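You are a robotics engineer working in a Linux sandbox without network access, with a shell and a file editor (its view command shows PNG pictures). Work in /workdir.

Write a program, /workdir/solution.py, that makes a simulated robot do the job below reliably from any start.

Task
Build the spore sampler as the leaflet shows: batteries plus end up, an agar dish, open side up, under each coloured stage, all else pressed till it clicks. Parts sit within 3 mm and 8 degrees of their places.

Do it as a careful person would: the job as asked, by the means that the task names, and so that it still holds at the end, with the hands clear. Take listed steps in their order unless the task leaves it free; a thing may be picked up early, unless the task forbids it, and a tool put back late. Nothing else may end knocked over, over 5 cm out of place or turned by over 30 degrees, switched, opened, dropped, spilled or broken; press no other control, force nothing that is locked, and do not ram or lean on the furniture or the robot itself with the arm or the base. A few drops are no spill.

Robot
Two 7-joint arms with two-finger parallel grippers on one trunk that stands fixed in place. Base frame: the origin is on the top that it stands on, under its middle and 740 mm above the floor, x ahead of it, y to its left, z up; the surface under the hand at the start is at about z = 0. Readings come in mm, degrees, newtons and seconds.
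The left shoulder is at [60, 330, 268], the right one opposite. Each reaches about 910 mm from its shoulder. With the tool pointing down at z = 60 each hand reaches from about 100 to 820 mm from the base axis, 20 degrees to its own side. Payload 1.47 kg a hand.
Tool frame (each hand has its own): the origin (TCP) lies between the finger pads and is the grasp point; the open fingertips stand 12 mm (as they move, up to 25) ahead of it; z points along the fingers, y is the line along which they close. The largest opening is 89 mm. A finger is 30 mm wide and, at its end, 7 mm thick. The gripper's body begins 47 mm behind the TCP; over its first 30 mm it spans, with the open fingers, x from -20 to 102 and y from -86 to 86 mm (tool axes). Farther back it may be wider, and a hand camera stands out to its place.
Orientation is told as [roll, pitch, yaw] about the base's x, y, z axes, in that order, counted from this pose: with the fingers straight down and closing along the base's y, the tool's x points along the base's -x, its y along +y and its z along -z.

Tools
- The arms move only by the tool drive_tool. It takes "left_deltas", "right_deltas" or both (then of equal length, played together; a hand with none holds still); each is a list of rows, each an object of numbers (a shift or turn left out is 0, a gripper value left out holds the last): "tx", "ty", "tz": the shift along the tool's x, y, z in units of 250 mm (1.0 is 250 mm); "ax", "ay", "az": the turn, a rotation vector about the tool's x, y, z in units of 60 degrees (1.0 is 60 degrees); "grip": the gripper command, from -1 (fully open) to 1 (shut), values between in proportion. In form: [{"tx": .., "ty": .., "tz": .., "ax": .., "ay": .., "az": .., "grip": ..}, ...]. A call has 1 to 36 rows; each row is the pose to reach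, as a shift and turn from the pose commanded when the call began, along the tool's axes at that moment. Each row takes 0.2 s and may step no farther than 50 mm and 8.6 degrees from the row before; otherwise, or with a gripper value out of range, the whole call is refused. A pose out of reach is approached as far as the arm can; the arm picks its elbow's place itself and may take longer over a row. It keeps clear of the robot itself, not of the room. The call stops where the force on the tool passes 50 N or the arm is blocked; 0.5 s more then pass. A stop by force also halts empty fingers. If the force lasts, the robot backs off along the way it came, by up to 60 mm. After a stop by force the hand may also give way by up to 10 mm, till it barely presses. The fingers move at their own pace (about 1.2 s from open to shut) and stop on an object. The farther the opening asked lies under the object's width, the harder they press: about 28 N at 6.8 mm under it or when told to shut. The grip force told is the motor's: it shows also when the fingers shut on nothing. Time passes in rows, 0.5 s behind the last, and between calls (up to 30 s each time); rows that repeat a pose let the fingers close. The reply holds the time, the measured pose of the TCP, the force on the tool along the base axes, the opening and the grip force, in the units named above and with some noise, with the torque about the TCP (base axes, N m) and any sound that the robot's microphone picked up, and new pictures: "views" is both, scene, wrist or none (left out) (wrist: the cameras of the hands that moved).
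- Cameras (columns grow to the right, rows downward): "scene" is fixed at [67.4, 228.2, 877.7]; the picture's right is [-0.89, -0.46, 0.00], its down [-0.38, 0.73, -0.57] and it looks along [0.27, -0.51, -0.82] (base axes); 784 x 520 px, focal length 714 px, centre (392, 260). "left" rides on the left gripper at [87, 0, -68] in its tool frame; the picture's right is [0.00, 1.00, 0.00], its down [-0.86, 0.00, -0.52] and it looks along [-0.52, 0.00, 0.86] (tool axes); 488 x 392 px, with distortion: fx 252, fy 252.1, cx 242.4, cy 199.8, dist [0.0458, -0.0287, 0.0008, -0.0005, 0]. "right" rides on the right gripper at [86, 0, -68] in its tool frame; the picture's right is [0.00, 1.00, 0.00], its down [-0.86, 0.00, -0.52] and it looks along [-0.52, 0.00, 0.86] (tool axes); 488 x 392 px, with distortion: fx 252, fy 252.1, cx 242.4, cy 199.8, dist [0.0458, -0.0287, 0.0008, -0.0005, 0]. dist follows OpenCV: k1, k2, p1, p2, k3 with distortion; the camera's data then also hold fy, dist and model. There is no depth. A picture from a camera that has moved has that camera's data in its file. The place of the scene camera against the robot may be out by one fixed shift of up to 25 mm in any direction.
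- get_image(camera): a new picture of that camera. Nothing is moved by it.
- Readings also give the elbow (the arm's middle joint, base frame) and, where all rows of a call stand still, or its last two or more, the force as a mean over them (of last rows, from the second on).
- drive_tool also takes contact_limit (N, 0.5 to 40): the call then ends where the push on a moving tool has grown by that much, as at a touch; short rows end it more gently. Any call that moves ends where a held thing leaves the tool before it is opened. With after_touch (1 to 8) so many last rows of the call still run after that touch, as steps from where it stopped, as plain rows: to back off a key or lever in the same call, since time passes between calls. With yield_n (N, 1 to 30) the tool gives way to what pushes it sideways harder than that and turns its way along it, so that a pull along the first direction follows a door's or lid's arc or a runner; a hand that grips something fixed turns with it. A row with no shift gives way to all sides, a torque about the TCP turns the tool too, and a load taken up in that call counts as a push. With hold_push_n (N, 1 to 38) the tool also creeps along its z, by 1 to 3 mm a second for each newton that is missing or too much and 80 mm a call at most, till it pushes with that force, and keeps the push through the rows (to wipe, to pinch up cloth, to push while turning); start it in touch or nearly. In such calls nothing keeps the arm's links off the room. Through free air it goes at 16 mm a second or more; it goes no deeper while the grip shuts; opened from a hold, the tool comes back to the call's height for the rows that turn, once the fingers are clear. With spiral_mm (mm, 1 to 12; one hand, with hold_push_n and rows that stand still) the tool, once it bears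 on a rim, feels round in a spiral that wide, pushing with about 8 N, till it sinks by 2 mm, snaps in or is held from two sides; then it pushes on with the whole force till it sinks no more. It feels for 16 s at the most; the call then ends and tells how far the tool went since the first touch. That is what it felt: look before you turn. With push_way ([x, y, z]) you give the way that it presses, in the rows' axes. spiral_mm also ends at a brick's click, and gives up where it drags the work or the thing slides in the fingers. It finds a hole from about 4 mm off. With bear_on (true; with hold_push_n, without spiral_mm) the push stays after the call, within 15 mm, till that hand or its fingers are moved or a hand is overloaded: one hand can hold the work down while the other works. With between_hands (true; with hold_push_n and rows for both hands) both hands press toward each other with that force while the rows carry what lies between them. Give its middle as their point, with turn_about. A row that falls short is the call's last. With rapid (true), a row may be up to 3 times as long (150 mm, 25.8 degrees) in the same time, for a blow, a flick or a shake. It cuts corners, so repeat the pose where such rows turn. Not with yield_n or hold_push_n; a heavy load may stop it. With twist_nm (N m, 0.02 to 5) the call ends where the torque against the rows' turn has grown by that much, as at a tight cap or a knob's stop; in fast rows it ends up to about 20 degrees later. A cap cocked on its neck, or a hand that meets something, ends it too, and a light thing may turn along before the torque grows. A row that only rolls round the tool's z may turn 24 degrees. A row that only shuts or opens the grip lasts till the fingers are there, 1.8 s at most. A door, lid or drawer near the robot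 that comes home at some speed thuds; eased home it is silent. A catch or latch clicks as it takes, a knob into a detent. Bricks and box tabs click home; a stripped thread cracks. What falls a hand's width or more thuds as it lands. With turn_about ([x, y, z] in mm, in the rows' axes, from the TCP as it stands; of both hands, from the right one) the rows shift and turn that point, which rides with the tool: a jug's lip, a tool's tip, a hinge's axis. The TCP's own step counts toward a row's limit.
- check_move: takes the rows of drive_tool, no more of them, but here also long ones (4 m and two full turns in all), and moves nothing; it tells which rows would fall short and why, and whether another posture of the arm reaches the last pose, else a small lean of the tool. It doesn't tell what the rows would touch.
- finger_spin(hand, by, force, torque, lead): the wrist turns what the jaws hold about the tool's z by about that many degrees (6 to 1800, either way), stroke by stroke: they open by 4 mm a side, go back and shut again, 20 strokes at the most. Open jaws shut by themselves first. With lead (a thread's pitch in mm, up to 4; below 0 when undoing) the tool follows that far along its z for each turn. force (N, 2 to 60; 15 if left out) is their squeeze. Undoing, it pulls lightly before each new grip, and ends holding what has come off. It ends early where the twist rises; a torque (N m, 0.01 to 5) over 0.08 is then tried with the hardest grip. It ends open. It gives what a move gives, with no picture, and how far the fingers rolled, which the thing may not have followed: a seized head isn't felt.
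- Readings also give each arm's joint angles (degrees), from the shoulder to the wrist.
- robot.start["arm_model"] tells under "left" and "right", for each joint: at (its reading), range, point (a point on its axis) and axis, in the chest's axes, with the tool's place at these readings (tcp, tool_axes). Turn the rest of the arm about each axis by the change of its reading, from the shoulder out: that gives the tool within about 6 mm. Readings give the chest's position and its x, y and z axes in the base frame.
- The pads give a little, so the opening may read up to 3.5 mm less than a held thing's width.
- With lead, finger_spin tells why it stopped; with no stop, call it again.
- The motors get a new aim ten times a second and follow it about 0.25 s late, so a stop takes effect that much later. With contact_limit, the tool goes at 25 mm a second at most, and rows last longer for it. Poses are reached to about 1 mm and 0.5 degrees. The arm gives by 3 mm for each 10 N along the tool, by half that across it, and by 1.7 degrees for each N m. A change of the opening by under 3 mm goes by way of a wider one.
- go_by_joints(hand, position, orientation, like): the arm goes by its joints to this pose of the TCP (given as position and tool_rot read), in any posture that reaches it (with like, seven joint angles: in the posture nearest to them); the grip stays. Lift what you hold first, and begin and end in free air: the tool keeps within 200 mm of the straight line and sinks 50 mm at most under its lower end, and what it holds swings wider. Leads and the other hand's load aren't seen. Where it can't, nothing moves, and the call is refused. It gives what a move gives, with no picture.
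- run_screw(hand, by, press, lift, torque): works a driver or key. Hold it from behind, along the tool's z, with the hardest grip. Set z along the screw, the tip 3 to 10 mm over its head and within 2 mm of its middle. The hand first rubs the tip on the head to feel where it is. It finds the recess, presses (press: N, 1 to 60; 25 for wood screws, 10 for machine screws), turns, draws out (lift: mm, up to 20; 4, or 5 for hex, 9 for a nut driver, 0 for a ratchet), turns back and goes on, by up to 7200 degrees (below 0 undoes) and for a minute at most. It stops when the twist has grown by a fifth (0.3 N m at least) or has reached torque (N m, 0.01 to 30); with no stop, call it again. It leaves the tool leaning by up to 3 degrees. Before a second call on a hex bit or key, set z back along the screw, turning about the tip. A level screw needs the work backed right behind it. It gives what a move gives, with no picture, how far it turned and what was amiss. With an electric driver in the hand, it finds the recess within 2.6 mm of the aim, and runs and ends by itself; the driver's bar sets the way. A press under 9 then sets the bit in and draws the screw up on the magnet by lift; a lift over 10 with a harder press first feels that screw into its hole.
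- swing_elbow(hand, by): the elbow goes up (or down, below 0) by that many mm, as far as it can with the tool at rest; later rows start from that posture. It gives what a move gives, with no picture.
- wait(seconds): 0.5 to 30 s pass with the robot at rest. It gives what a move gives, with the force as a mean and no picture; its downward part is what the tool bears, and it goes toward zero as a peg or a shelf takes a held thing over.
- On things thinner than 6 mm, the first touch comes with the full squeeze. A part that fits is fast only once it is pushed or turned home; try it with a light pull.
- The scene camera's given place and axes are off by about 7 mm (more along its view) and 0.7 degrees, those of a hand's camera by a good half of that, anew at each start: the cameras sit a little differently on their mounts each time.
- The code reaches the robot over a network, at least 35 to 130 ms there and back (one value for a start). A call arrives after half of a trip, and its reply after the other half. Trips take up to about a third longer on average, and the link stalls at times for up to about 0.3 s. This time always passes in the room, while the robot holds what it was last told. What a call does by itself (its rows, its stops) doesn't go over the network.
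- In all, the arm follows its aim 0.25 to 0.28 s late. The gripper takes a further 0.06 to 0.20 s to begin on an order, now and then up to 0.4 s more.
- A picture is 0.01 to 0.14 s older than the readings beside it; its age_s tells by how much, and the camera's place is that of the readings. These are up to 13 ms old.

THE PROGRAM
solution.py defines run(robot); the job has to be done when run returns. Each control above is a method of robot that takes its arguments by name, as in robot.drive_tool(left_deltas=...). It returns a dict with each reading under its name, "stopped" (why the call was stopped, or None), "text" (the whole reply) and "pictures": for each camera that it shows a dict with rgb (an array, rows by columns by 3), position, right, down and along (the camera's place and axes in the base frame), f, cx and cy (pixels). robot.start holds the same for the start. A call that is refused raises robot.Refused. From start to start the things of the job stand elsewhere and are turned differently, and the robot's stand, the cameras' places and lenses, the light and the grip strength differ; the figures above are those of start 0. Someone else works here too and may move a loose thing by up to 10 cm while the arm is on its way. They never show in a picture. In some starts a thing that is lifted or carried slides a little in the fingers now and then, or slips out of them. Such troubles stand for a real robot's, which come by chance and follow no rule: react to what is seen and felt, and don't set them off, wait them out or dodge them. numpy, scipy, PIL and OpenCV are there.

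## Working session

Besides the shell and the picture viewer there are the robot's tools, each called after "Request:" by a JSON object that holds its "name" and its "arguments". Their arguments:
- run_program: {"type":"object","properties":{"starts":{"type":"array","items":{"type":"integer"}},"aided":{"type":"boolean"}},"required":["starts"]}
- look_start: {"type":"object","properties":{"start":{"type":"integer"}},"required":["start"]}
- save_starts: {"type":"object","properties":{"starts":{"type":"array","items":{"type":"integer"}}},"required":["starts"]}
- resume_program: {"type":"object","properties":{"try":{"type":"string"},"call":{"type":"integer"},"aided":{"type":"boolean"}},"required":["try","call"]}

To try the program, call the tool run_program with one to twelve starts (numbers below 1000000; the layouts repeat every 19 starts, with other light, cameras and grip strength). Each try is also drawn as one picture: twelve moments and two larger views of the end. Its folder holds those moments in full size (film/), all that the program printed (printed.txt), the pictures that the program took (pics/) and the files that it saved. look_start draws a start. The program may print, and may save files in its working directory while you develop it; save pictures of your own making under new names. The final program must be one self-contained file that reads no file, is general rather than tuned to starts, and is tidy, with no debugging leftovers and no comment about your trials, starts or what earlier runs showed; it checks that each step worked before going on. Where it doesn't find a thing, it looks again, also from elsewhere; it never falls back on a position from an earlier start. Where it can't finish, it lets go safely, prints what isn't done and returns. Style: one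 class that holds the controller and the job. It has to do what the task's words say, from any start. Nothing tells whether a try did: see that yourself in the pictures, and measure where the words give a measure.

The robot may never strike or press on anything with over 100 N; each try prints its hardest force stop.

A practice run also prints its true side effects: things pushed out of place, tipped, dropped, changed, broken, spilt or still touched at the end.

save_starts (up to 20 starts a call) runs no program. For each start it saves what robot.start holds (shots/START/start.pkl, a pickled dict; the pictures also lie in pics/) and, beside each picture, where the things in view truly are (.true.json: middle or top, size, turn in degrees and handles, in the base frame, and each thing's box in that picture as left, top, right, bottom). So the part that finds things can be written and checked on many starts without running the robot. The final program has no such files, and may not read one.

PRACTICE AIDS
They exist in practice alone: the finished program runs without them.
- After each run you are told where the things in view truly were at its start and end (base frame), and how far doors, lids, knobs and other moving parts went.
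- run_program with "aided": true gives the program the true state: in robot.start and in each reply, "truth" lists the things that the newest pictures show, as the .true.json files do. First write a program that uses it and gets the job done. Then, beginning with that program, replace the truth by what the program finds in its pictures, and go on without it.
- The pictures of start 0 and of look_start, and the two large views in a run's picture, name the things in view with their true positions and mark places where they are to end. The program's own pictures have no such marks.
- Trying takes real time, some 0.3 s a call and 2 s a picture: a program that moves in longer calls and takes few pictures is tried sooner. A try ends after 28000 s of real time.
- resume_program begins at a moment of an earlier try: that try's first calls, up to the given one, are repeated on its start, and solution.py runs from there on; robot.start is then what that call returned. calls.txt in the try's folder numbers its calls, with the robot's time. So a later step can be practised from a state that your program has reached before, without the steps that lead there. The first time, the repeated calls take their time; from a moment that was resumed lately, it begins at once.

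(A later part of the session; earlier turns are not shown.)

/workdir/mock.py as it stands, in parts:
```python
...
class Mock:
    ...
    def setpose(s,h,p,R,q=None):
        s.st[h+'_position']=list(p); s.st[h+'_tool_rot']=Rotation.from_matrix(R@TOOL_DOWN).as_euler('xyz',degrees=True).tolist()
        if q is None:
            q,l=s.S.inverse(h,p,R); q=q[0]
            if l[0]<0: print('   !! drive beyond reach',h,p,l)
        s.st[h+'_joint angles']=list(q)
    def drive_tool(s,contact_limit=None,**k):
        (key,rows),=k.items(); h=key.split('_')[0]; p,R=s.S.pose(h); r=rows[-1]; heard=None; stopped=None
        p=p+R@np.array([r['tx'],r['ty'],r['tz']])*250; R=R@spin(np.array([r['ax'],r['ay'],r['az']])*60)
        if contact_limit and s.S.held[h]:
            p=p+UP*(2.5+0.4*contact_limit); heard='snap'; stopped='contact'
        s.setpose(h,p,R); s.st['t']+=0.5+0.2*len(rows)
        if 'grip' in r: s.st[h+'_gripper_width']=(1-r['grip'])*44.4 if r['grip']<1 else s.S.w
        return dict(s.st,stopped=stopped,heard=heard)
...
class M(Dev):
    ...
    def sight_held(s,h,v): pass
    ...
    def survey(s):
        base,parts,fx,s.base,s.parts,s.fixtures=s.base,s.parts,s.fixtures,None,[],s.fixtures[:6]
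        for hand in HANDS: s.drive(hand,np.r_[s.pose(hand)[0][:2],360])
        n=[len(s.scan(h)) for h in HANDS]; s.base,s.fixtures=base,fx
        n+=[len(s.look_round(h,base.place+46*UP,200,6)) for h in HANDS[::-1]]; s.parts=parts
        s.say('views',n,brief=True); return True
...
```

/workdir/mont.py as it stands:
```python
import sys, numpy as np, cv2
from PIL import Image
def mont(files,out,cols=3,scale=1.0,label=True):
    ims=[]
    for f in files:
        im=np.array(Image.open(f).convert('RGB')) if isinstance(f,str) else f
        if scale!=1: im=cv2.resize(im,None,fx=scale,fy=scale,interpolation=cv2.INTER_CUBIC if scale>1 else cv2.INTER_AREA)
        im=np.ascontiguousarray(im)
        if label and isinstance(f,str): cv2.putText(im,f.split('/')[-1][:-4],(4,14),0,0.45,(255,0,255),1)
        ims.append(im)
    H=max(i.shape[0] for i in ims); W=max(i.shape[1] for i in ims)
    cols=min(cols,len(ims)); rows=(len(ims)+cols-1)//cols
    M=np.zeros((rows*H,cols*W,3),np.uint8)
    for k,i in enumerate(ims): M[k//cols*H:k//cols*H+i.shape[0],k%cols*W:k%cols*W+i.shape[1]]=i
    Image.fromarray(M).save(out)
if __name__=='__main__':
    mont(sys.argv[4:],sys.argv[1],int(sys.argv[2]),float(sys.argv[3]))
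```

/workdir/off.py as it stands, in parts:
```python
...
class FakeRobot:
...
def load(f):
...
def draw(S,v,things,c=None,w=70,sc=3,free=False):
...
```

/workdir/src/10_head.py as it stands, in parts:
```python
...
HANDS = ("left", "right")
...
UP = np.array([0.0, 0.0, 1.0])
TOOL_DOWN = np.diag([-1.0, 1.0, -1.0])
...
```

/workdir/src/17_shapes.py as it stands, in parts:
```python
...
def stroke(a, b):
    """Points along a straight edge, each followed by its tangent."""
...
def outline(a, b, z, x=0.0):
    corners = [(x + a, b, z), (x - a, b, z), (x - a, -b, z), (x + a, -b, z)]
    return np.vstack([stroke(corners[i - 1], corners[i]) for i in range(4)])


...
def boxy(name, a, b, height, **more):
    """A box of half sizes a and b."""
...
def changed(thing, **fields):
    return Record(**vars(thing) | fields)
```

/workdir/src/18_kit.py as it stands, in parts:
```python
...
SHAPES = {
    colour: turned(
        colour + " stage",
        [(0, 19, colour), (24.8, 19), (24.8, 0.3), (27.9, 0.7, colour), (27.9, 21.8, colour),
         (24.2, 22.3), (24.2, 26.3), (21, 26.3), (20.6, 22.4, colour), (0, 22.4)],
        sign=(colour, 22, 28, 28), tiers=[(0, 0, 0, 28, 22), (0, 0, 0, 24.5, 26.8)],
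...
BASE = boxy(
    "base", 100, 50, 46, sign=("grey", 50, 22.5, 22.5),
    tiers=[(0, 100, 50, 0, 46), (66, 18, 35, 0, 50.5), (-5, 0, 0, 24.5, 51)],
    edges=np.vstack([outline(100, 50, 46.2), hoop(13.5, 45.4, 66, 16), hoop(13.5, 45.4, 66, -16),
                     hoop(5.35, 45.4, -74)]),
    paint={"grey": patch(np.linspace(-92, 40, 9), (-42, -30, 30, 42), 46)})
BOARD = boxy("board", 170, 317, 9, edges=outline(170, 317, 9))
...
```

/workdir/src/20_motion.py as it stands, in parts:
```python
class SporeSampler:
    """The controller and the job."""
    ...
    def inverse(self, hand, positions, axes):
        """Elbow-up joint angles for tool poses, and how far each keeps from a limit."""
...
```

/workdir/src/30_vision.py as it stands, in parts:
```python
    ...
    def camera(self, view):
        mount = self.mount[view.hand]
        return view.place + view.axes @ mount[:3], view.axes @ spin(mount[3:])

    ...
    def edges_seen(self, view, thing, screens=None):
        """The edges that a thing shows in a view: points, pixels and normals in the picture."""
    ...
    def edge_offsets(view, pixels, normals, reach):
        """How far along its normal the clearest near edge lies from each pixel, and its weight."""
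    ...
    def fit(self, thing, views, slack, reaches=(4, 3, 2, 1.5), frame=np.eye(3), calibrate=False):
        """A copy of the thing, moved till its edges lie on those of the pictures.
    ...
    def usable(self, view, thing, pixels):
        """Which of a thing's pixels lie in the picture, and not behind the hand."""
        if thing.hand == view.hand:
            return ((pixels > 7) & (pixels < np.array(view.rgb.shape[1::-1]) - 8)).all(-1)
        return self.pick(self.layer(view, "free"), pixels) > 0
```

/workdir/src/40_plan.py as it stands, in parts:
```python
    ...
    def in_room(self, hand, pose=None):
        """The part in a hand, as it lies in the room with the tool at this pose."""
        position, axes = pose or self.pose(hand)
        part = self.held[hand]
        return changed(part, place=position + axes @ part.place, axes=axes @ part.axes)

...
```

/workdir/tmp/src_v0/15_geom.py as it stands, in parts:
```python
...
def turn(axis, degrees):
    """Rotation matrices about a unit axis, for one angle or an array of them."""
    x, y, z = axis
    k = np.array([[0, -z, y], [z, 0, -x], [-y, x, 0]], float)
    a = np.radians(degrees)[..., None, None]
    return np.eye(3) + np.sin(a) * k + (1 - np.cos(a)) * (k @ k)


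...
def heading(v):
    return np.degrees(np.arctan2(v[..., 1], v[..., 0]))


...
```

```bash
cd /workdir; cat > lg.sh <<'E'
#!/bin/sh
# lg.sh run from to
awk -v a=$2 -v b=$3 '$1>=a && $1<=b' /workdir/runs/$1/log.txt | grep -v 'EV None | stopped in row [0-9]* ([a-z]* hand): the force on the tool changed' | sed 's/ *| stopped in row [0-9]* ([a-z]* hand): the force on the tool changed.*//; s/, / /g; s/  */ /g' | cut -c1-160
E
chmod +x lg.sh; ./lg.sh 011_start2 213 600 | grep -v 'sight v\|held v\|press to' | head -120
```

```text
214 344s touch foot [394.0 -147.1 57.1] F [-0.6 0.1 0.4] eased [393.5 -145.4 57.2] F [-0.7 0.6 -0.3] []
214 344s pressed battery cover False h 2.5 []
226 356s touch foot [393.2 -146.5 58.7] F [0.4 1.0 0.9] eased [393.2 -146.5 58.7] F [0.6 0.8 0.5] []
228 359s touch foot [393.1 -146.5 58.6] F [-0.4 -0.4 0.5] eased [393.3 -145.9 58.9] F [0.4 -0.7 0.0] []
230 363s touch foot [393.8 -146.8 59.0] F [1.1 -0.5 0.8] eased [394.2 -145.6 58.9] F [0.2 0.5 0.3] []
232 367s touch foot [393.9 -147.0 56.8] F [1.0 -0.2 0.9] eased [392.9 -146.6 57.1] F [0.0 0.2 1.4] []
234 369s pull test False
234 369s pressed battery cover False h 2.2 []
246 382s touch foot [393.7 -146.6 58.4] F [-1.5 -1.0 1.5] eased [393.7 -146.6 58.4] F [-0.8 -0.4 -0.1] []
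248 385s touch foot [394.0 -146.3 58.2] F [-1.0 -0.1 0.1] eased [394.0 -146.3 58.2] F [-0.7 -0.6 0.4] []
250 388s touch foot [394.0 -147.1 58.3] F [-0.9 0.2 0.9] eased [394.4 -146.0 58.2] F [-0.4 -0.9 -0.3] []
253 393s touch foot [394.2 -147.1 58.3] F [-1.0 -0.7 1.4] eased [393.4 -145.9 58.4] F [-2.2 0.0 0.3] []
253 393s pressed battery cover False h 3.5 []
268 411s touch foot [387.4 -259.8 7.7] F [0.7 0.0 2.1] eased [387.5 -259.8 8.5] F [-0.3 0.3 0.6] []
268 411s pressed battery cover True h -0.5 []
270 414s plan battery cover [387.2 -260.0 9.0] tilt 0 left cost 5.2 lean 0 w 44 open 56 seat True cpu 0.7
282 427s grip True w 43.0 at [387.9 -260.1 35.0]
294 442s touch foot [392.7 -146.0 58.7] F [0.0 1.6 0.1] eased [392.7 -146.0 58.7] F [-0.9 0.4 0.0] []
297 446s touch foot [392.8 -146.0 58.6] F [-0.3 1.8 -0.3] eased [393.4 -145.1 58.9] F [-1.8 1.4 -0.4] []
299 449s touch foot [392.1 -145.2 58.5] F [-0.9 1.5 0.5] eased [392.1 -145.1 58.6] F [-0.1 1.0 0.3] []
300 452s EV snap | None w 43.0
302 454s touch foot [391.5 -146.3 53.5] F [-4.4 4.4 12.5] eased [391.6 -146.3 53.5] F [-0.7 -0.5 8.9] ['snap']
302 454s pressed battery cover True h -1.1 ['snap']
305 457s sits True v60 battery cover [391.9 -145.6 52.7] tilt 0.8 like 0.70 match 0.98 off [-0.8 0.3 -1.9]
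305 457s == install dish
305 457s plan agar dish [301.7 -74.5 9.0] tilt 0 left cost 7.4 lean 0 w 39 open 51 seat True cpu 0.6
314 468s grip True w 38.0 at [302.0 -74.6 41.6]
327 483s touch foot [393.4 -75.5 53.4] F [-0.5 1.5 1.2] eased [393.5 -75.6 53.4] F [-0.1 0.6 0.2] []
327 483s pressed agar dish True h -1.4 []
336 496s sits False v65 agar dish [395.9 -73.3 57.7] tilt 6.8 like 0.70 match 0.71 ERR[-0.9 0.3 0.1] tilt9 off [2.9 1.4 2.9]
336 496s seek [393.1 -74.7 62.3] {'dish': 1}
344 510s found [69 72] agar dish [187.1 -72.2 15.8] tilt 12.9 like 0.48 match 0.54 ERR[28.5 5.3 15.1] tilt0 cpu 12
344 510s seek done {}
344 510s plan agar dish [492.7 -212.6 9.0] tilt 0 left cost 7.6 lean 0 w 39 open 51 seat True cpu 1.0
352 532s grip True w 38.8 at [492.0 -212.7 40.9]
367 549s touch foot [394.7 -75.4 68.9] F [-1.1 4.0 -25.4] eased [394.9 -75.8 68.8] F [-2.1 5.0 -23.1] []
370 553s touch foot [395.2 -75.9 68.9] F [0.0 4.5 -26.6] eased [394.9 -75.6 68.9] F [0.0 3.4 -25.0] []
370 553s pressed agar dish False h 14.0 []
384 566s touch foot [394.0 -76.0 70.1] F [-0.5 0.3 -29.0] eased [394.6 -76.4 70.2] F [-0.4 0.6 -27.6] []
387 569s touch foot [394.5 -75.4 70.2] F [0.5 0.0 -31.1] eased [394.8 -75.3 70.1] F [-0.8 0.0 -29.3] []
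387 569s pressed agar dish False h 15.0 []
401 583s touch foot [394.6 -76.5 70.0] F [2.4 -1.8 -30.9] eased [395.1 -77.3 69.8] F [1.9 -2.3 -28.6] []
404 586s touch foot [395.4 -77.9 69.8] F [2.1 -2.9 -32.4] eased [395.7 -78.8 69.9] F [1.7 -2.4 -30.5] []
404 586s pressed agar dish False h 14.8 []
417 601s touch foot [387.1 -261.1 9.6] F [1.1 -0.5 0.9] eased [387.0 -261.0 9.6] F [0.6 0.1 0.8] []
417 601s pressed agar dish True h 0.6 []
419 604s plan agar dish [387.2 -260.0 9.0] tilt 0 left cost 6.8 lean 0 w 39 open 51 seat True cpu 0.7
424 610s plan agar dish [384.6 -256.9 9.2] tilt 0 left cost 6.8 lean 0 w 39 open 51 seat True cpu 0.7
432 619s grip True w 38.9 at [384.9 -256.5 40.7]
446 634s touch foot [394.2 -76.2 69.5] F [1.6 0.5 -12.3] eased [394.5 -75.8 69.4] F [1.6 0.7 -7.8] []
449 638s touch foot [394.6 -75.6 69.6] F [2.1 1.3 -12.1] eased [395.0 -75.8 69.5] F [2.7 0.8 -10.7] []
449 638s pressed agar dish False h 14.4 []
463 651s touch foot [394.4 -76.6 69.5] F [2.2 0.0 -14.6] eased [395.1 -77.3 69.3] F [1.6 -0.2 -12.8] []
466 655s touch foot [394.9 -77.1 69.4] F [2.8 -0.1 -16.1] eased [395.8 -77.2 69.2] F [2.1 -0.1 -12.6] []
466 655s pressed agar dish False h 14.1 []
480 669s touch foot [394.6 -76.5 70.3] F [1.2 -2.9 -18.4] eased [395.7 -78.0 70.2] F [0.8 -2.0 -16.2] []
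483 672s touch foot [395.0 -77.8 70.3] F [0.5 -4.4 -18.9] eased [395.2 -78.4 70.3] F [1.6 -2.3 -16.3] []
483 672s pressed agar dish False h 15.1 []
496 688s touch foot [387.8 -260.4 9.3] F [-0.3 0.5 1.6] eased [386.7 -260.0 9.4] F [-0.9 -0.2 0.3] []
496 688s pressed agar dish True h 0.4 []
498 691s plan agar dish [387.2 -260.0 9.0] tilt 0 left cost 6.8 lean 0 w 39 open 51 seat True cpu 0.7
510 704s grip True w 38.2 at [386.1 -257.0 41.1]
524 719s touch foot [394.7 -76.0 70.1] F [1.0 -4.0 -17.2] eased [395.2 -76.8 69.9] F [0.3 -3.5 -15.2] []
527 722s touch foot [394.9 -77.1 70.0] F [0.8 -3.8 -18.2] eased [395.2 -77.8 70.0] F [0.4 -4.2 -15.0] []
527 722s pressed agar dish False h 14.8 []
541 736s touch foot [394.5 -76.0 70.1] F [-1.2 -2.5 -14.2] eased [395.0 -76.4 70.1] F [-1.5 -1.9 -11.7] []
544 739s touch foot [396.1 -77.8 70.0] F [-0.8 -2.3 -14.7] eased [395.8 -79.1 70.2] F [-1.3 -2.4 -12.3] []
544 739s pressed agar dish False h 14.9 []
558 753s touch foot [394.4 -76.4 70.0] F [-0.1 1.9 -12.7] eased [394.5 -76.7 69.9] F [-0.2 1.7 -11.7] []
561 756s touch foot [394.3 -77.0 70.1] F [0.6 1.2 -14.1] eased [394.7 -77.4 70.1] F [-0.8 0.2 -11.2] []
561 756s pressed agar dish False h 14.8 []
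572 770s touch foot [386.7 -260.9 9.3] F [0.5 -0.8 0.5] eased [386.7 -260.9 9.3] F [0.9 0.2 -0.3] []
572 770s pressed agar dish True h 0.3 []
574 773s plan agar dish [387.2 -260.0 9.0] tilt 0 left cost 6.8 lean 0 w 39 open 51 seat True cpu 0.7
586 786s grip True w 38.7 at [387.8 -259.6 40.3]
```

View /workdir/runs/011_start2/film.png

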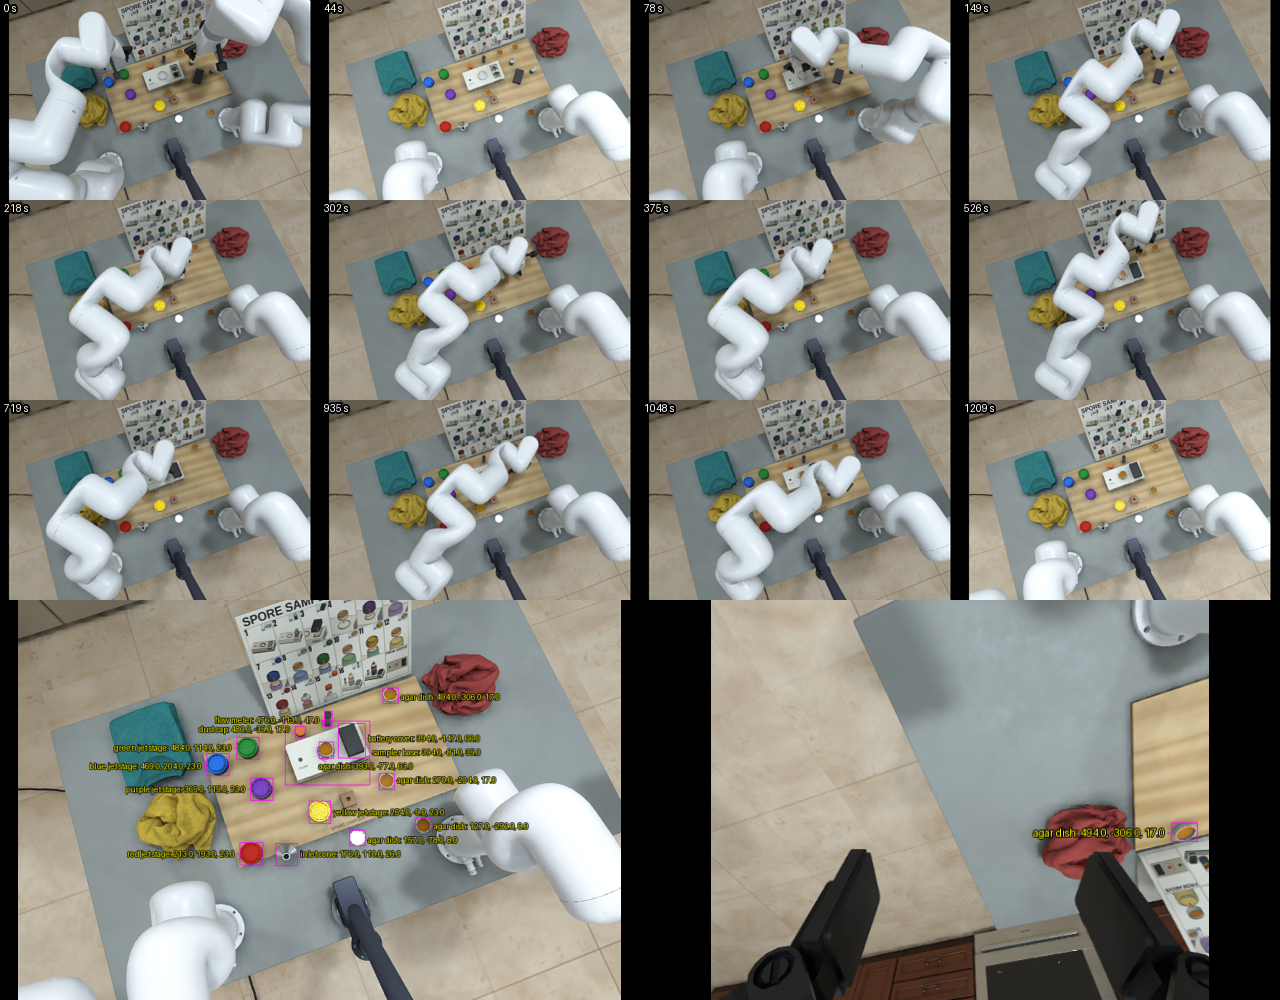

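```bash
cd /workdir; cat > rl.py <<'E'
"""load a run's meta.pkl"""
from off import *
byname={s.name:s for s in list(SHAPES.values())+[BASE,BOARD]}
def undump(d): return d and Record(**dict(d,shape=byname[d['shape']]))
class Run:
    def __init__(s,name):
        D=pickle.load(open('/workdir/runs/%s/meta.pkl'%name,'rb')); s.meta=D['meta']; s.S=SporeSampler(FakeRobot(D['start'])); s.start=D['start']
    def view(s,n):
        m=s.meta[n]; return Record(**m['view'],rgb=cv2.imdecode(m['jpg'],1),layers={},held=undump(m['held']))
    def at(s,n):
        """state as it was when picture n was taken"""
        m=s.meta[n]; S=s.S; S.mount=m['mount']; S.parts=[undump(p) for p in m['parts']]; S.base=undump(m['base']); S.board=undump(m['board']); S.fixtures=m['fixtures']; S.cloths=m['cloths']
        v=s.view(n); h=v.hand; p,R=v.tool; S.state=dict(S.state); S.active=h
        S.state[h+'_position']=p; S.state[h+'_tool_rot']=Rotation.from_matrix(R@TOOL_DOWN).as_euler('xyz',degrees=True); S.state[h+'_gripper_width']=v.opening
        S.state[h+'_joint angles']=S.inverse(h,p,R)[0][0]; S.aim[h]=(p,R)
        S.held=dict.fromkeys(HANDS)
        if v.held: S.held[h]=changed(v.held,place=(v.held.place-p)@R,axes=R.T@v.held.axes)
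        return S,v
def gam(im,g=0.55): return (255*(im/255.)**g).astype(np.uint8)
E
cat > t20.py <<'E'
from rl import *
R=Run('011_start2'); ims=[]
for n in (37,39,60):
    S,v=R.at(n); c=v.held or [p for p in S.parts if 'cover' in p.shape.name][0]
    v.rgb=gam(v.rgb,0.5); ims.append(draw(S,v,[c],w=125,sc=2))
for n in (62,64,65):
    S,v=R.at(n); c=v.held or min([p for p in S.parts if 'dish' in p.shape.name],key=lambda p:np.linalg.norm(p.place-v.tool[0]))
    ims.append(draw(S,v,[c],w=83,sc=3))
mont(ims,'tmp/a.png',3)
for m in R.meta[36:62:4]: print([t for t in m['view']['truth'] if 'cover' in t['name']])
E
python3 t20.py; ./lg.sh 011_start2 305 336
```

```text
[]
[]
[]
[]
[]
[]
[]
305 457s sits True v60 battery cover [391.9 -145.6 52.7] tilt 0.8 like 0.70 match 0.98 off [-0.8 0.3 -1.9]
305 457s == install dish
305 457s plan agar dish [301.7 -74.5 9.0] tilt 0 left cost 7.4 lean 0 w 39 open 51 seat True cpu 0.6
308 462s sight v61 agar dish [301.8 -74.5 9.2] tilt 0.0 like 0.70 match 0.91 ERR[-0.2 0.5 -0.3] tilt0 moved [0.1 -0.1 0.2]
310 463s sight v62 agar dish [302.0 -74.6 9.4] tilt 0.0 like 0.49 match 0.82 ERR[-0.0 0.4 -0.1] tilt0 moved [0.2 -0.0 0.2]
314 468s grip True w 38.0 at [302.0 -74.6 41.6]
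317 471s held v63 agar dish [387.1 -77.4 122.7] tilt 5.4 like 0.43 match 0.34 ERR[-6.5 -2.7 -11.8] tilt0 change [-6.1 0.3 12.0] 5.5 deg
317 471s sight v63 base [393.1 -79.7 8.8] tilt 0.0 like 0.64 match 0.77 ERR[0.1 0.3 -0.7] tilt0 moved [0.4 0.2 0.1]
321 474s held v64 agar dish [394.3 -73.3 69.2] tilt 1.9 like 0.48 match 0.36 ERR[-5.9 -1.5 -8.3] tilt6 change [2.0 -0.3 -2.3] 1.9 deg
325 479s press to [393.1 -74.7 54.8] from [392.5 -75.3 65.3]
327 483s touch foot [393.4 -75.5 53.4] F [-0.5 1.5 1.2] eased [393.5 -75.6 53.4] F [-0.1 0.6 0.2] []
327 483s pressed agar dish True h -1.4 []
336 496s sits False v65 agar dish [395.9 -73.3 57.7] tilt 6.8 like 0.70 match 0.71 ERR[-0.9 0.3 0.1] tilt9 off [2.9 1.4 2.9]
336 496s seek [393.1 -74.7 62.3] {'dish': 1}
```

View /workdir/tmp/a.png

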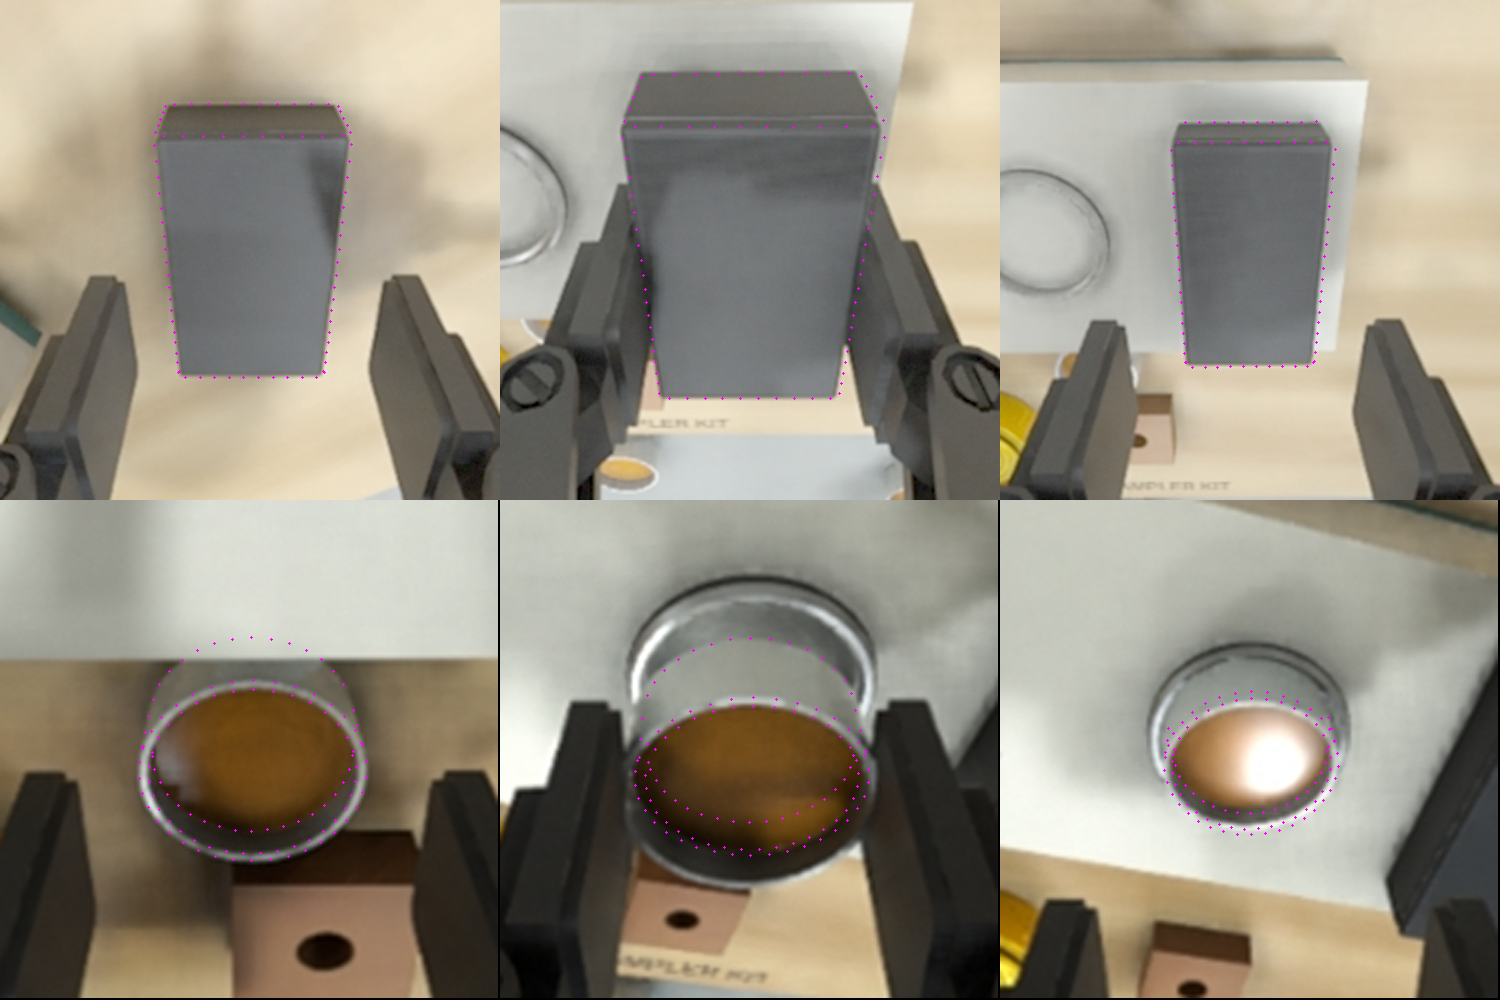

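```bash
cd /workdir; python3 - <<'E'
import json,glob
seen=set()
for f in sorted(glob.glob('shots/*/pics/*.true.json')):
    for t in json.load(open(f))['things']:
        if 'cover' in t['name'] and f.split('/')[1] not in seen: seen.add(f.split('/')[1]); print(f.split('/')[1],t['centre'],t['size'],t['tilt'],t['foot_top_z'],end='; ')
E
echo; ./lg.sh 011_start3 1133 1340 | grep -v 'press to' | cut -c1-150 | head -70
```

```text
10 [373.0, -374.0, 20.0] [43.0, 77.0, 22.0] 0 [9.0, 31.0]; 
1133 1539s touch foot [395.7 -47.5 57.3] F [-1.1 -1.3 1.0] eased [394.8 -46.2 57.4] F [-0.6 -1.4 0.2] []
1133 1539s pressed battery cover False h 2.6 []
1137 1543s held v156 battery cover [394.3 -46.8 135.1] tilt 1.4 like 0.57 match 0.63 change [0.1 -0.0 -0.9] 1.5 deg
1137 1543s sight v156 base [394.4 19.4 8.6] tilt 0.0 like 0.68 match 0.88 ERR[0.3 0.4 -0.9] tilt0 moved [0.2 -0.1 -0.1]
1141 1546s held v157 battery cover [394.9 -45.9 66.2] tilt 0.4 like 0.51 match 0.60 change [0.3 0.2 -0.0] 0.4 deg
1147 1554s touch foot [393.6 -46.7 59.6] F [0.8 0.7 2.0] eased [393.6 -46.7 59.6] F [-0.7 0.5 0.8] []
1150 1558s touch foot [393.7 -46.7 59.5] F [-0.3 -0.1 1.5] eased [393.8 -46.8 59.6] F [-0.7 1.0 1.2] []
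1152 1561s touch foot [394.4 -46.5 59.3] F [0.0 0.4 1.2] eased [393.4 -46.0 58.8] F [-0.5 0.3 1.0] []
1153 1564s EV snap
1155 1567s touch foot [393.1 -46.6 53.2] F [-0.5 0.0 -0.9] eased [393.1 -46.5 53.2] F [-2.8 1.5 -1.0] ['snap']
1155 1567s pressed battery cover True h -1.5 ['snap']
1158 1569s sits True v158 battery cover [392.9 -46.3 53.1] tilt 0.7 like 0.67 match 0.86 off [-1.7 0.3 -1.5]
1158 1569s == install dish
1158 1569s plan agar dish [288.3 -110.7 9.0] tilt 0 left cost 7.3 lean 0 w 39 open 51 seat True cpu 0.7
1161 1573s sight v159 agar dish [289.1 -111.2 9.1] tilt 0.0 like 0.70 match 0.91 ERR[0.1 0.8 -0.4] tilt0 moved [0.8 -0.5 0.1]
1163 1574s sight v160 agar dish [288.8 -111.0 9.3] tilt 0.0 like 0.49 match 0.81 ERR[-0.2 1.0 -0.2] tilt0 moved [-0.3 0.1 0.1]
1168 1580s grip True w 38.7 at [288.8 -110.5 39.6]
1171 1584s held v161 agar dish [393.9 24.1 134.8] tilt 0.2 like 0.26 match 0.75 ERR[-0.1 1.1 0.3] tilt0 change [-0.6 -0.6 -0.1] 0.2 deg
1171 1584s sight v161 base [394.4 19.3 8.9] tilt 0.0 like 0.71 match 0.94 ERR[0.3 0.3 -0.6] tilt0 moved [0.0 -0.1 0.3]
1175 1588s held v162 agar dish [394.1 25.0 65.6] tilt 0.3 like 0.25 match 0.76 ERR[0.2 1.0 0.1] tilt0 change [0.4 -0.2 -0.3] 0.1 deg
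1182 1597s touch foot [394.8 24.1 55.4] F [-0.1 -0.3 1.4] eased [394.8 24.1 55.4] F [0.9 -0.2 1.0] []
1182 1597s pressed agar dish True h 0.5 []
1185 1600s sits True v163 agar dish [395.3 24.0 55.5] tilt 0.3 like 0.57 match 0.79 ERR[0.3 1.0 0.0] tilt0 off [1.0 -0.3 0.6]
1185 1600s == install purple
1185 1600s plan purple stage [402.4 195.7 9.0] tilt 0 left cost 5.5 lean 0 w 56 open 68 seat True cpu 1.2
1188 1604s sight v164 purple stage [403.1 194.6 9.1] tilt 0.0 like 0.61 match 0.76 ERR[0.1 0.6 -0.4] tilt0 moved [0.7 -1.2 0.1]
1190 1605s sight v165 purple stage [403.0 194.7 8.8] tilt 0.0 like 0.59 match 0.74 ERR[-0.0 0.7 -0.7] tilt0 moved [-0.1 0.1 -0.2]
1195 1612s grip True w 54.8 at [402.7 193.8 34.2]
1198 1615s held v166 purple stage [394.0 25.1 134.1] tilt 0.5 like 0.50 match 0.44 ERR[-0.0 1.0 -0.4] tilt0 change [-1.0 -1.0 0.6] 0.6 deg
1198 1615s sight v166 base [394.4 19.4 8.9] tilt 0.0 like 0.71 match 0.90 ERR[0.4 0.4 -0.6] tilt0 moved [0.0 0.1 0.0]
1200 1617s held v167 purple stage [394.3 24.3 66.4] tilt 0.7 like 0.50 match 0.43 ERR[0.2 0.3 -0.1] tilt1 change [0.5 0.3 -0.3] 0.8 deg
1206 1625s touch foot [394.5 24.3 57.0] F [-1.2 -0.1 0.4] eased [394.5 24.3 57.0] F [-0.8 0.2 -0.4] []
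1209 1629s touch foot [394.4 24.2 56.7] F [-1.4 2.2 1.1] eased [394.1 24.3 56.6] F [0.6 1.9 0.1] []
1210 1631s EV snap
1212 1633s touch foot [394.0 24.5 54.6] F [-0.5 0.6 -0.1] eased [393.9 24.4 54.6] F [-0.9 2.4 0.6] ['snap']
1212 1633s pressed purple stage True h -0.3 ['snap']
1215 1636s sits True v168 purple stage [394.2 24.5 54.7] tilt 0.2 like 0.63 match 0.83 ERR[0.1 0.5 -0.8] tilt0 off [-0.2 0.1 -0.3]
1215 1636s == install dish
1215 1636s plan agar dish [296.4 -174.0 9.0] tilt 0 left cost 6.4 lean 0 w 39 open 51 seat True cpu 0.5
1218 1641s sight v169 agar dish [297.2 -174.2 9.1] tilt 0.0 like 0.74 match 0.97 ERR[0.2 0.8 -0.4] tilt0 moved [0.8 -0.2 0.1]
1220 1642s sight v170 agar dish [297.0 -173.9 9.2] tilt 0.0 like 0.66 match 0.87 ERR[-0.0 1.1 -0.3] tilt0 moved [-0.3 0.2 0.1]
1223 1647s grip True w 38.5 at [296.6 -173.6 40.7]
1226 1650s held v171 agar dish [394.1 23.8 157.2] tilt 0.6 like 0.34 match 0.74 ERR[0.1 0.7 -0.3] tilt0 change [0.1 -0.5 -0.1] 0.6 deg
1226 1650s sight v171 base [394.3 19.2 9.0] tilt 0.0 like 0.72 match 0.94 ERR[0.3 0.3 -0.5] tilt0 moved [-0.1 -0.2 0.0]
1226 1650s sight v171 purple stage [394.3 24.3 55.0] tilt 0.0 like 0.56 match 0.81 ERR[0.3 0.3 -0.5] tilt0 moved [0.0 0.0 0.0]
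1230 1655s held v172 agar dish [394.8 24.7 88.5] tilt 0.5 like 0.36 match 0.72 ERR[0.7 0.7 -0.0] tilt1 change [0.3 -0.5 -0.0] 0.3 deg
1236 1663s touch foot [394.7 24.0 77.1] F [0.2 -0.2 -0.1] eased [394.7 24.0 77.2] F [-1.4 0.3 -0.1] []
1236 1663s pressed agar dish True h 0.3 []
1239 1666s sits True v173 agar dish [394.0 24.0 77.4] tilt 0.6 like 0.67 match 0.90 ERR[1.0 1.0 -0.1] tilt0 off [-0.3 -0.2 0.4]
1239 1666s == install blue
1239 1666s plan blue stage [272.5 173.5 9.0] tilt 0 right cost 4.9 lean 0 w 56 open 68 seat True cpu 0.6
1243 1675s sight v174 blue stage [272.8 172.6 8.7] tilt 0.0 like 0.48 match 0.76 ERR[-0.2 0.6 -0.8] tilt0 moved [0.3 -0.9 -0.3]
1245 1677s sight v175 blue stage [272.4 172.9 8.1] tilt 0.0 like 0.49 match 0.72 ERR[-0.6 0.9 -1.4] tilt0 moved [-0.3 0.3 -0.6]
1250 1684s grip True w 55.9 at [272.9 171.6 33.2]
1254 1688s held v176 blue stage [394.2 26.0 156.2] tilt 0.4 like 0.46 match 0.47 ERR[-0.8 1.0 -1.3] tilt0 change [-0.6 -0.3 0.6] 0.4 deg
1254 1688s sight v176 base [393.7 19.3 8.9] tilt 0.0 like 0.69 match 0.94 ERR[-0.3 0.3 -0.6] tilt0 moved [-0.6 0.1 -0.1]
1254 1688s sight v176 purple stage [393.6 24.3 54.9] tilt 0.0 like 0.47 match 0.59 ERR[-0.4 0.3 -0.6] tilt0 moved [-0.0 -0.0 -0.0]
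1258 1693s held v177 blue stage [392.8 23.8 88.4] tilt 0.2 like 0.45 match 0.43 ERR[-0.2 0.8 -1.1] tilt1 change [0.6 0.1 -0.0] 0.1 deg
1262 1699s EV snap
1263 1700s EV pop | None w 55.9
1264 1701s touch foot [393.6 24.7 75.9] F [-0.4 -1.6 -2.6] eased [393.5 25.4 76.1] F [-1.0 -0.9 -2.9] ['snap' 'pop']
1266 1704s touch foot [393.5 25.4 75.9] F [-0.8 -0.6 -1.0] eased [393.5 25.4 75.9] F [0.0 0.3 -1.2] ['snap' 'pop']
1268 1707s touch foot [393.5 25.2 75.9] F [-0.4 -0.9 0.2] eased [393.5 25.3 75.9] F [0.5 -1.0 -0.3] ['snap' 'pop']
1270 1710s touch foot [393.5 25.3 75.9] F [-0.6 -1.4 0.4] eased [393.6 25.3 75.9] F [-0.4 0.0 0.1] ['snap' 'pop']
1272 1713s pull test False
1272 1713s pressed blue stage False h -0.0 ['snap' 'pop']
1275 1716s held v178 blue stage [393.5 25.4 157.6] tilt 0.4 like 0.46 match 0.45 ERR[-0.5 1.3 -1.9] tilt0 change [-0.6 -0.2 0.0] 0.5 deg
1275 1716s sight v178 base [393.7 19.4 8.8] tilt 0.0 like 0.67 match 0.98 ERR[-0.3 0.4 -0.7] tilt0 moved [-0.0 0.1 -0.1]
1275 1716s sight v178 purple stage [392.8 24.6 54.8] tilt 0.0 like 0.03 match 0.26 ERR[-1.2 0.6 -81.7] tilt0 moved [-0.8 0.2 0.0]
1279 1719s held v179 blue stage [392.6 24.9 87.7] tilt 0.0 like 0.46 match 0.47 ERR[-0.4 0.9 -1.8] tilt1 change [-0.0 -0.2 0.2] 0.1 deg
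```

```bash
cd /workdir; cat > t21.py <<'E'
from rl import *
R=Run('011_start3'); ims=[]
for n in (166,176,175):
    S,v=R.at(n); 
    if v.held: S.sight_held(v.hand,v); c=S.in_room(v.hand)
    else: c=[p for p in S.parts if 'blue' in p.shape.name][0]
    v.rgb=gam(v.rgb,0.6); ims.append(draw(S,v,[c],w=83,sc=3))
for n in (161,171,156):
    S,v=R.at(n); S.sight_held(v.hand,v); c=S.in_room(v.hand)
    v.rgb=gam(v.rgb,0.6);ims.append(draw(S,v,[c],w=83 if n>160 else 125,sc=3 if n>160 else 2))
mont(ims,'tmp/a.png',3)
E
python3 t21.py; grep -m1 'force on the tool changed' runs/011_start3/printed.txt runs/006_start2/printed.txt runs/00[457]*/printed.txt | cut -c1-600; grep -h 'pop\|pull\|repress' runs/007_start2/printed.txt | cut -c1-200 | head -20
```

```text
runs/004_start2/printed.txt:STOP stopped in row 26 (right hand): the force on the tool changed by as much as was asked; the commanded pose now lies on the row's line, as far along as the tool got
  pull 0.9 [393.2, -7.0, 117.0] [0.0, -0.1, -90.1] F [-0.1, -0.4, 0.5] T [-0.01, 0.03, -0.01] w 0.0 20.2   
  pull 2.0 [393.3, -7.2, 118.1] [0.0, -0.1, -90.1] F [0.4, 0.0, 0.4] T [0.02, -0.03, 0.02] w 0.0 20.4   
  pull 3.0 [393.5, -6.3, 119.1] [0.0, -0.1, -90.1] F [0.2, 0.2, 0.0] T [0.01, 0.01, 0.01] w 0.0 20.3   
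```

View /workdir/tmp/a.png

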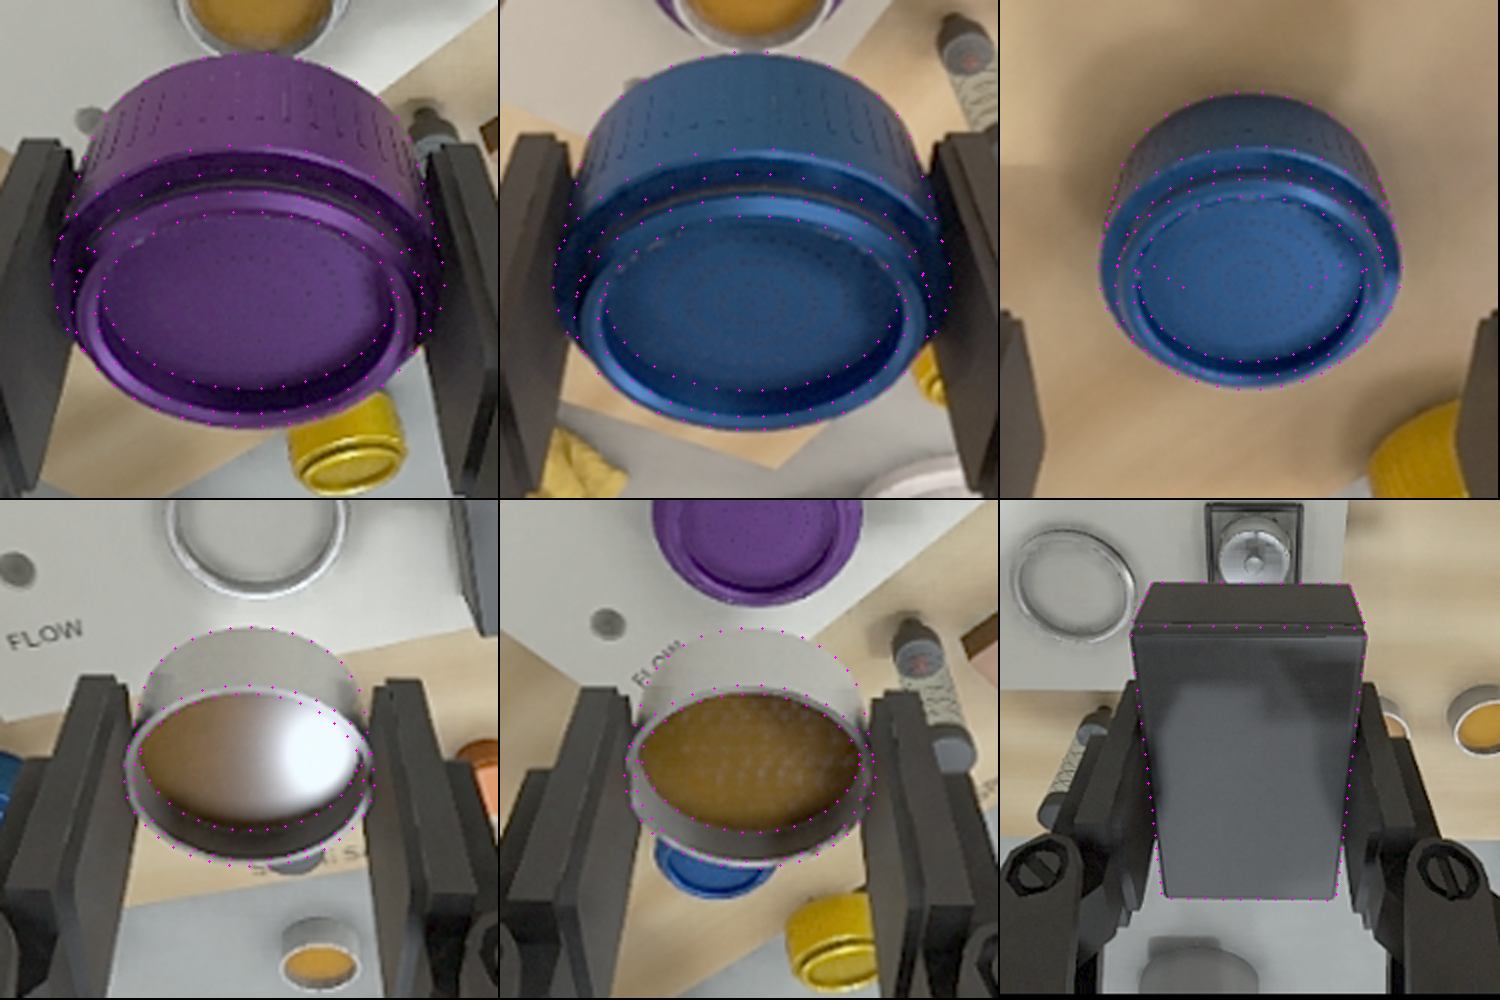

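```bash
cd /workdir; cat > t22.py <<'E'
from rl import *
from scipy.optimize import least_squares
def shape(a1,b1,h,a0,b0,z0):
    posts=[stroke((sx*a0,sy*b0,z0),(sx*a0,sy*b0,h)) for sx in(-1,1) for sy in(-1,1)]
    return boxy('battery cover',a0,b0,h,edges=np.vstack([outline(a0,b0,z0),outline(a1,b1,h),*posts]),paint=SHAPES['cover'].paint)
eps=[]
for name in('011_start2','011_start3','011_start6'):
    R=Run(name); prev=None; k=0
    for n,m in enumerate(R.meta):
        c=[p for p in m['parts'] if 'cover' in p['shape']]
        if c and m['view']['tool'][0][2]<c[0]['place'][2]+115 and np.linalg.norm((m['view']['tool'][0]-c[0]['place'])[:2])<10 and not m['held'] and k<5:
            S,v=R.at(n); t=undump(c[0]); t.place=np.r_[t.place[:2],55 if t.seated else 9]; t.axes=turn(UP,heading(t.axes[:,0]))
            eps.append((R,n,v,t)); k+=1
print(len(eps))
P=np.array([21.4,38.3,21.7,21.5,38.5,0.5])
for it in range(3):
    data=[]
    for R,n,v,t in eps:
        S,_=R.at(n); t.shape=shape(*P); f=S.fit(t,[v],[3,3,0,0,0,3],(5,3,2,1.5))
        pts,pix,nor=S.edges_seen(v,f,None); u=S.usable(v,f,pix); pts,pix,nor=pts[u],pix[u],nor[u]
        off,w=S.edge_offsets(v,pix,nor,2); loc=(pts-f.place)@f.axes
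        eye,ax=S.camera(v); pull=np.c_[nor,-(nor*pix).sum(1)]@v.lens@ax.T/((pts-eye)@ax[:,2])[:,None]@f.axes
        e=(eye-f.place)@f.axes; top=np.abs(loc[:,2]-P[2])<.01; bot=np.abs(loc[:,2]-P[5])<.01
        along=np.abs(loc[:,1])>P[1]-.3
        near=np.sign(loc[:,1])==np.sign(e[1])
        o=''
        for nm,m,k in(('topside+',top&~along&(loc[:,0]>0),0),('topside-',top&~along&(loc[:,0]<0),0),('topnear',top&along&near,1),('topfar',top&along&~near,1),('botnear',bot&along&near,1),('post',~top&~bot,0)):
            m=m&(w>.3)
            o+=' %s %s'%(nm,'%.2f(%d)'%(np.median(off[m]/pull[m,k]*np.sign(loc[m,k])),m.sum()) if m.any() else '-')
        if it==0: print(n,'h%.0f'%e[2],'m%.2f'%f.match,o)
    break
E
python3 t22.py
```

```text
15
36 h173 m0.85  topside+ -0.12(19) topside- -0.12(19) topnear -0.24(10) topfar -0.91(10) botnear 0.06(10) post -0.05(2)
37 h125 m0.76  topside+ -0.20(19) topside- -0.18(19) topnear -0.24(10) topfar -0.82(10) botnear 0.15(10) post -0.33(12)
46 h172 m0.91  topside+ -0.03(19) topside- -0.06(19) topnear -0.35(10) topfar -0.62(10) botnear 0.06(10) post 0.05(2)
47 h125 m0.74  topside+ -0.20(19) topside- -0.24(19) topnear -0.29(9) topfar -0.85(10) botnear -0.01(10) post -0.32(12)
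56 h173 m0.89  topside+ -0.09(19) topside- -0.11(19) topnear -0.33(10) topfar -0.66(10) botnear 0.09(10) post 0.06(2)
50 h191 m0.64  topside+ -0.04(19) topside- -0.37(19) topnear -0.01(10) topfar -0.23(10) botnear 0.05(9) post -0.87(2)
51 h152 m0.42  topside+ -0.19(14) topside- 0.00(18) topnear 0.09(1) topfar - botnear -0.23(10) post -
60 h177 m0.90  topside+ -0.02(19) topside- -0.04(19) topnear -0.20(10) topfar -0.23(10) botnear -0.09(10) post 0.18(2)
61 h129 m0.87  topside+ -0.09(19) topside- -0.10(19) topnear -0.65(8) topfar -0.47(10) botnear 0.01(10) post -0.26(12)
70 h178 m0.89  topside+ -0.06(19) topside- -0.04(19) topnear -0.46(10) topfar -0.50(10) botnear 0.01(10) post 0.09(2)
50 h179 m0.82  topside+ -0.22(19) topside- -0.23(19) topnear -0.34(10) topfar -1.43(10) botnear 0.11(10) post -0.04(2)
51 h131 m0.59  topside+ -0.38(19) topside- -0.32(19) topnear 0.05(10) topfar -1.17(10) botnear -0.06(10) post -0.50(12)
60 h178 m0.84  topside+ -0.25(19) topside- -0.22(19) topnear -0.29(10) topfar -1.41(10) botnear 0.10(10) post 0.00(2)
61 h130 m0.49  topside+ -0.60(19) topside- -0.32(19) topnear -0.03(9) topfar -1.62(10) botnear 0.01(10) post -0.35(12)
70 h178 m0.80  topside+ -0.24(19) topside- -0.21(19) topnear -0.26(10) topfar -1.35(10) botnear 0.06(10) post 0.01(2)
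```

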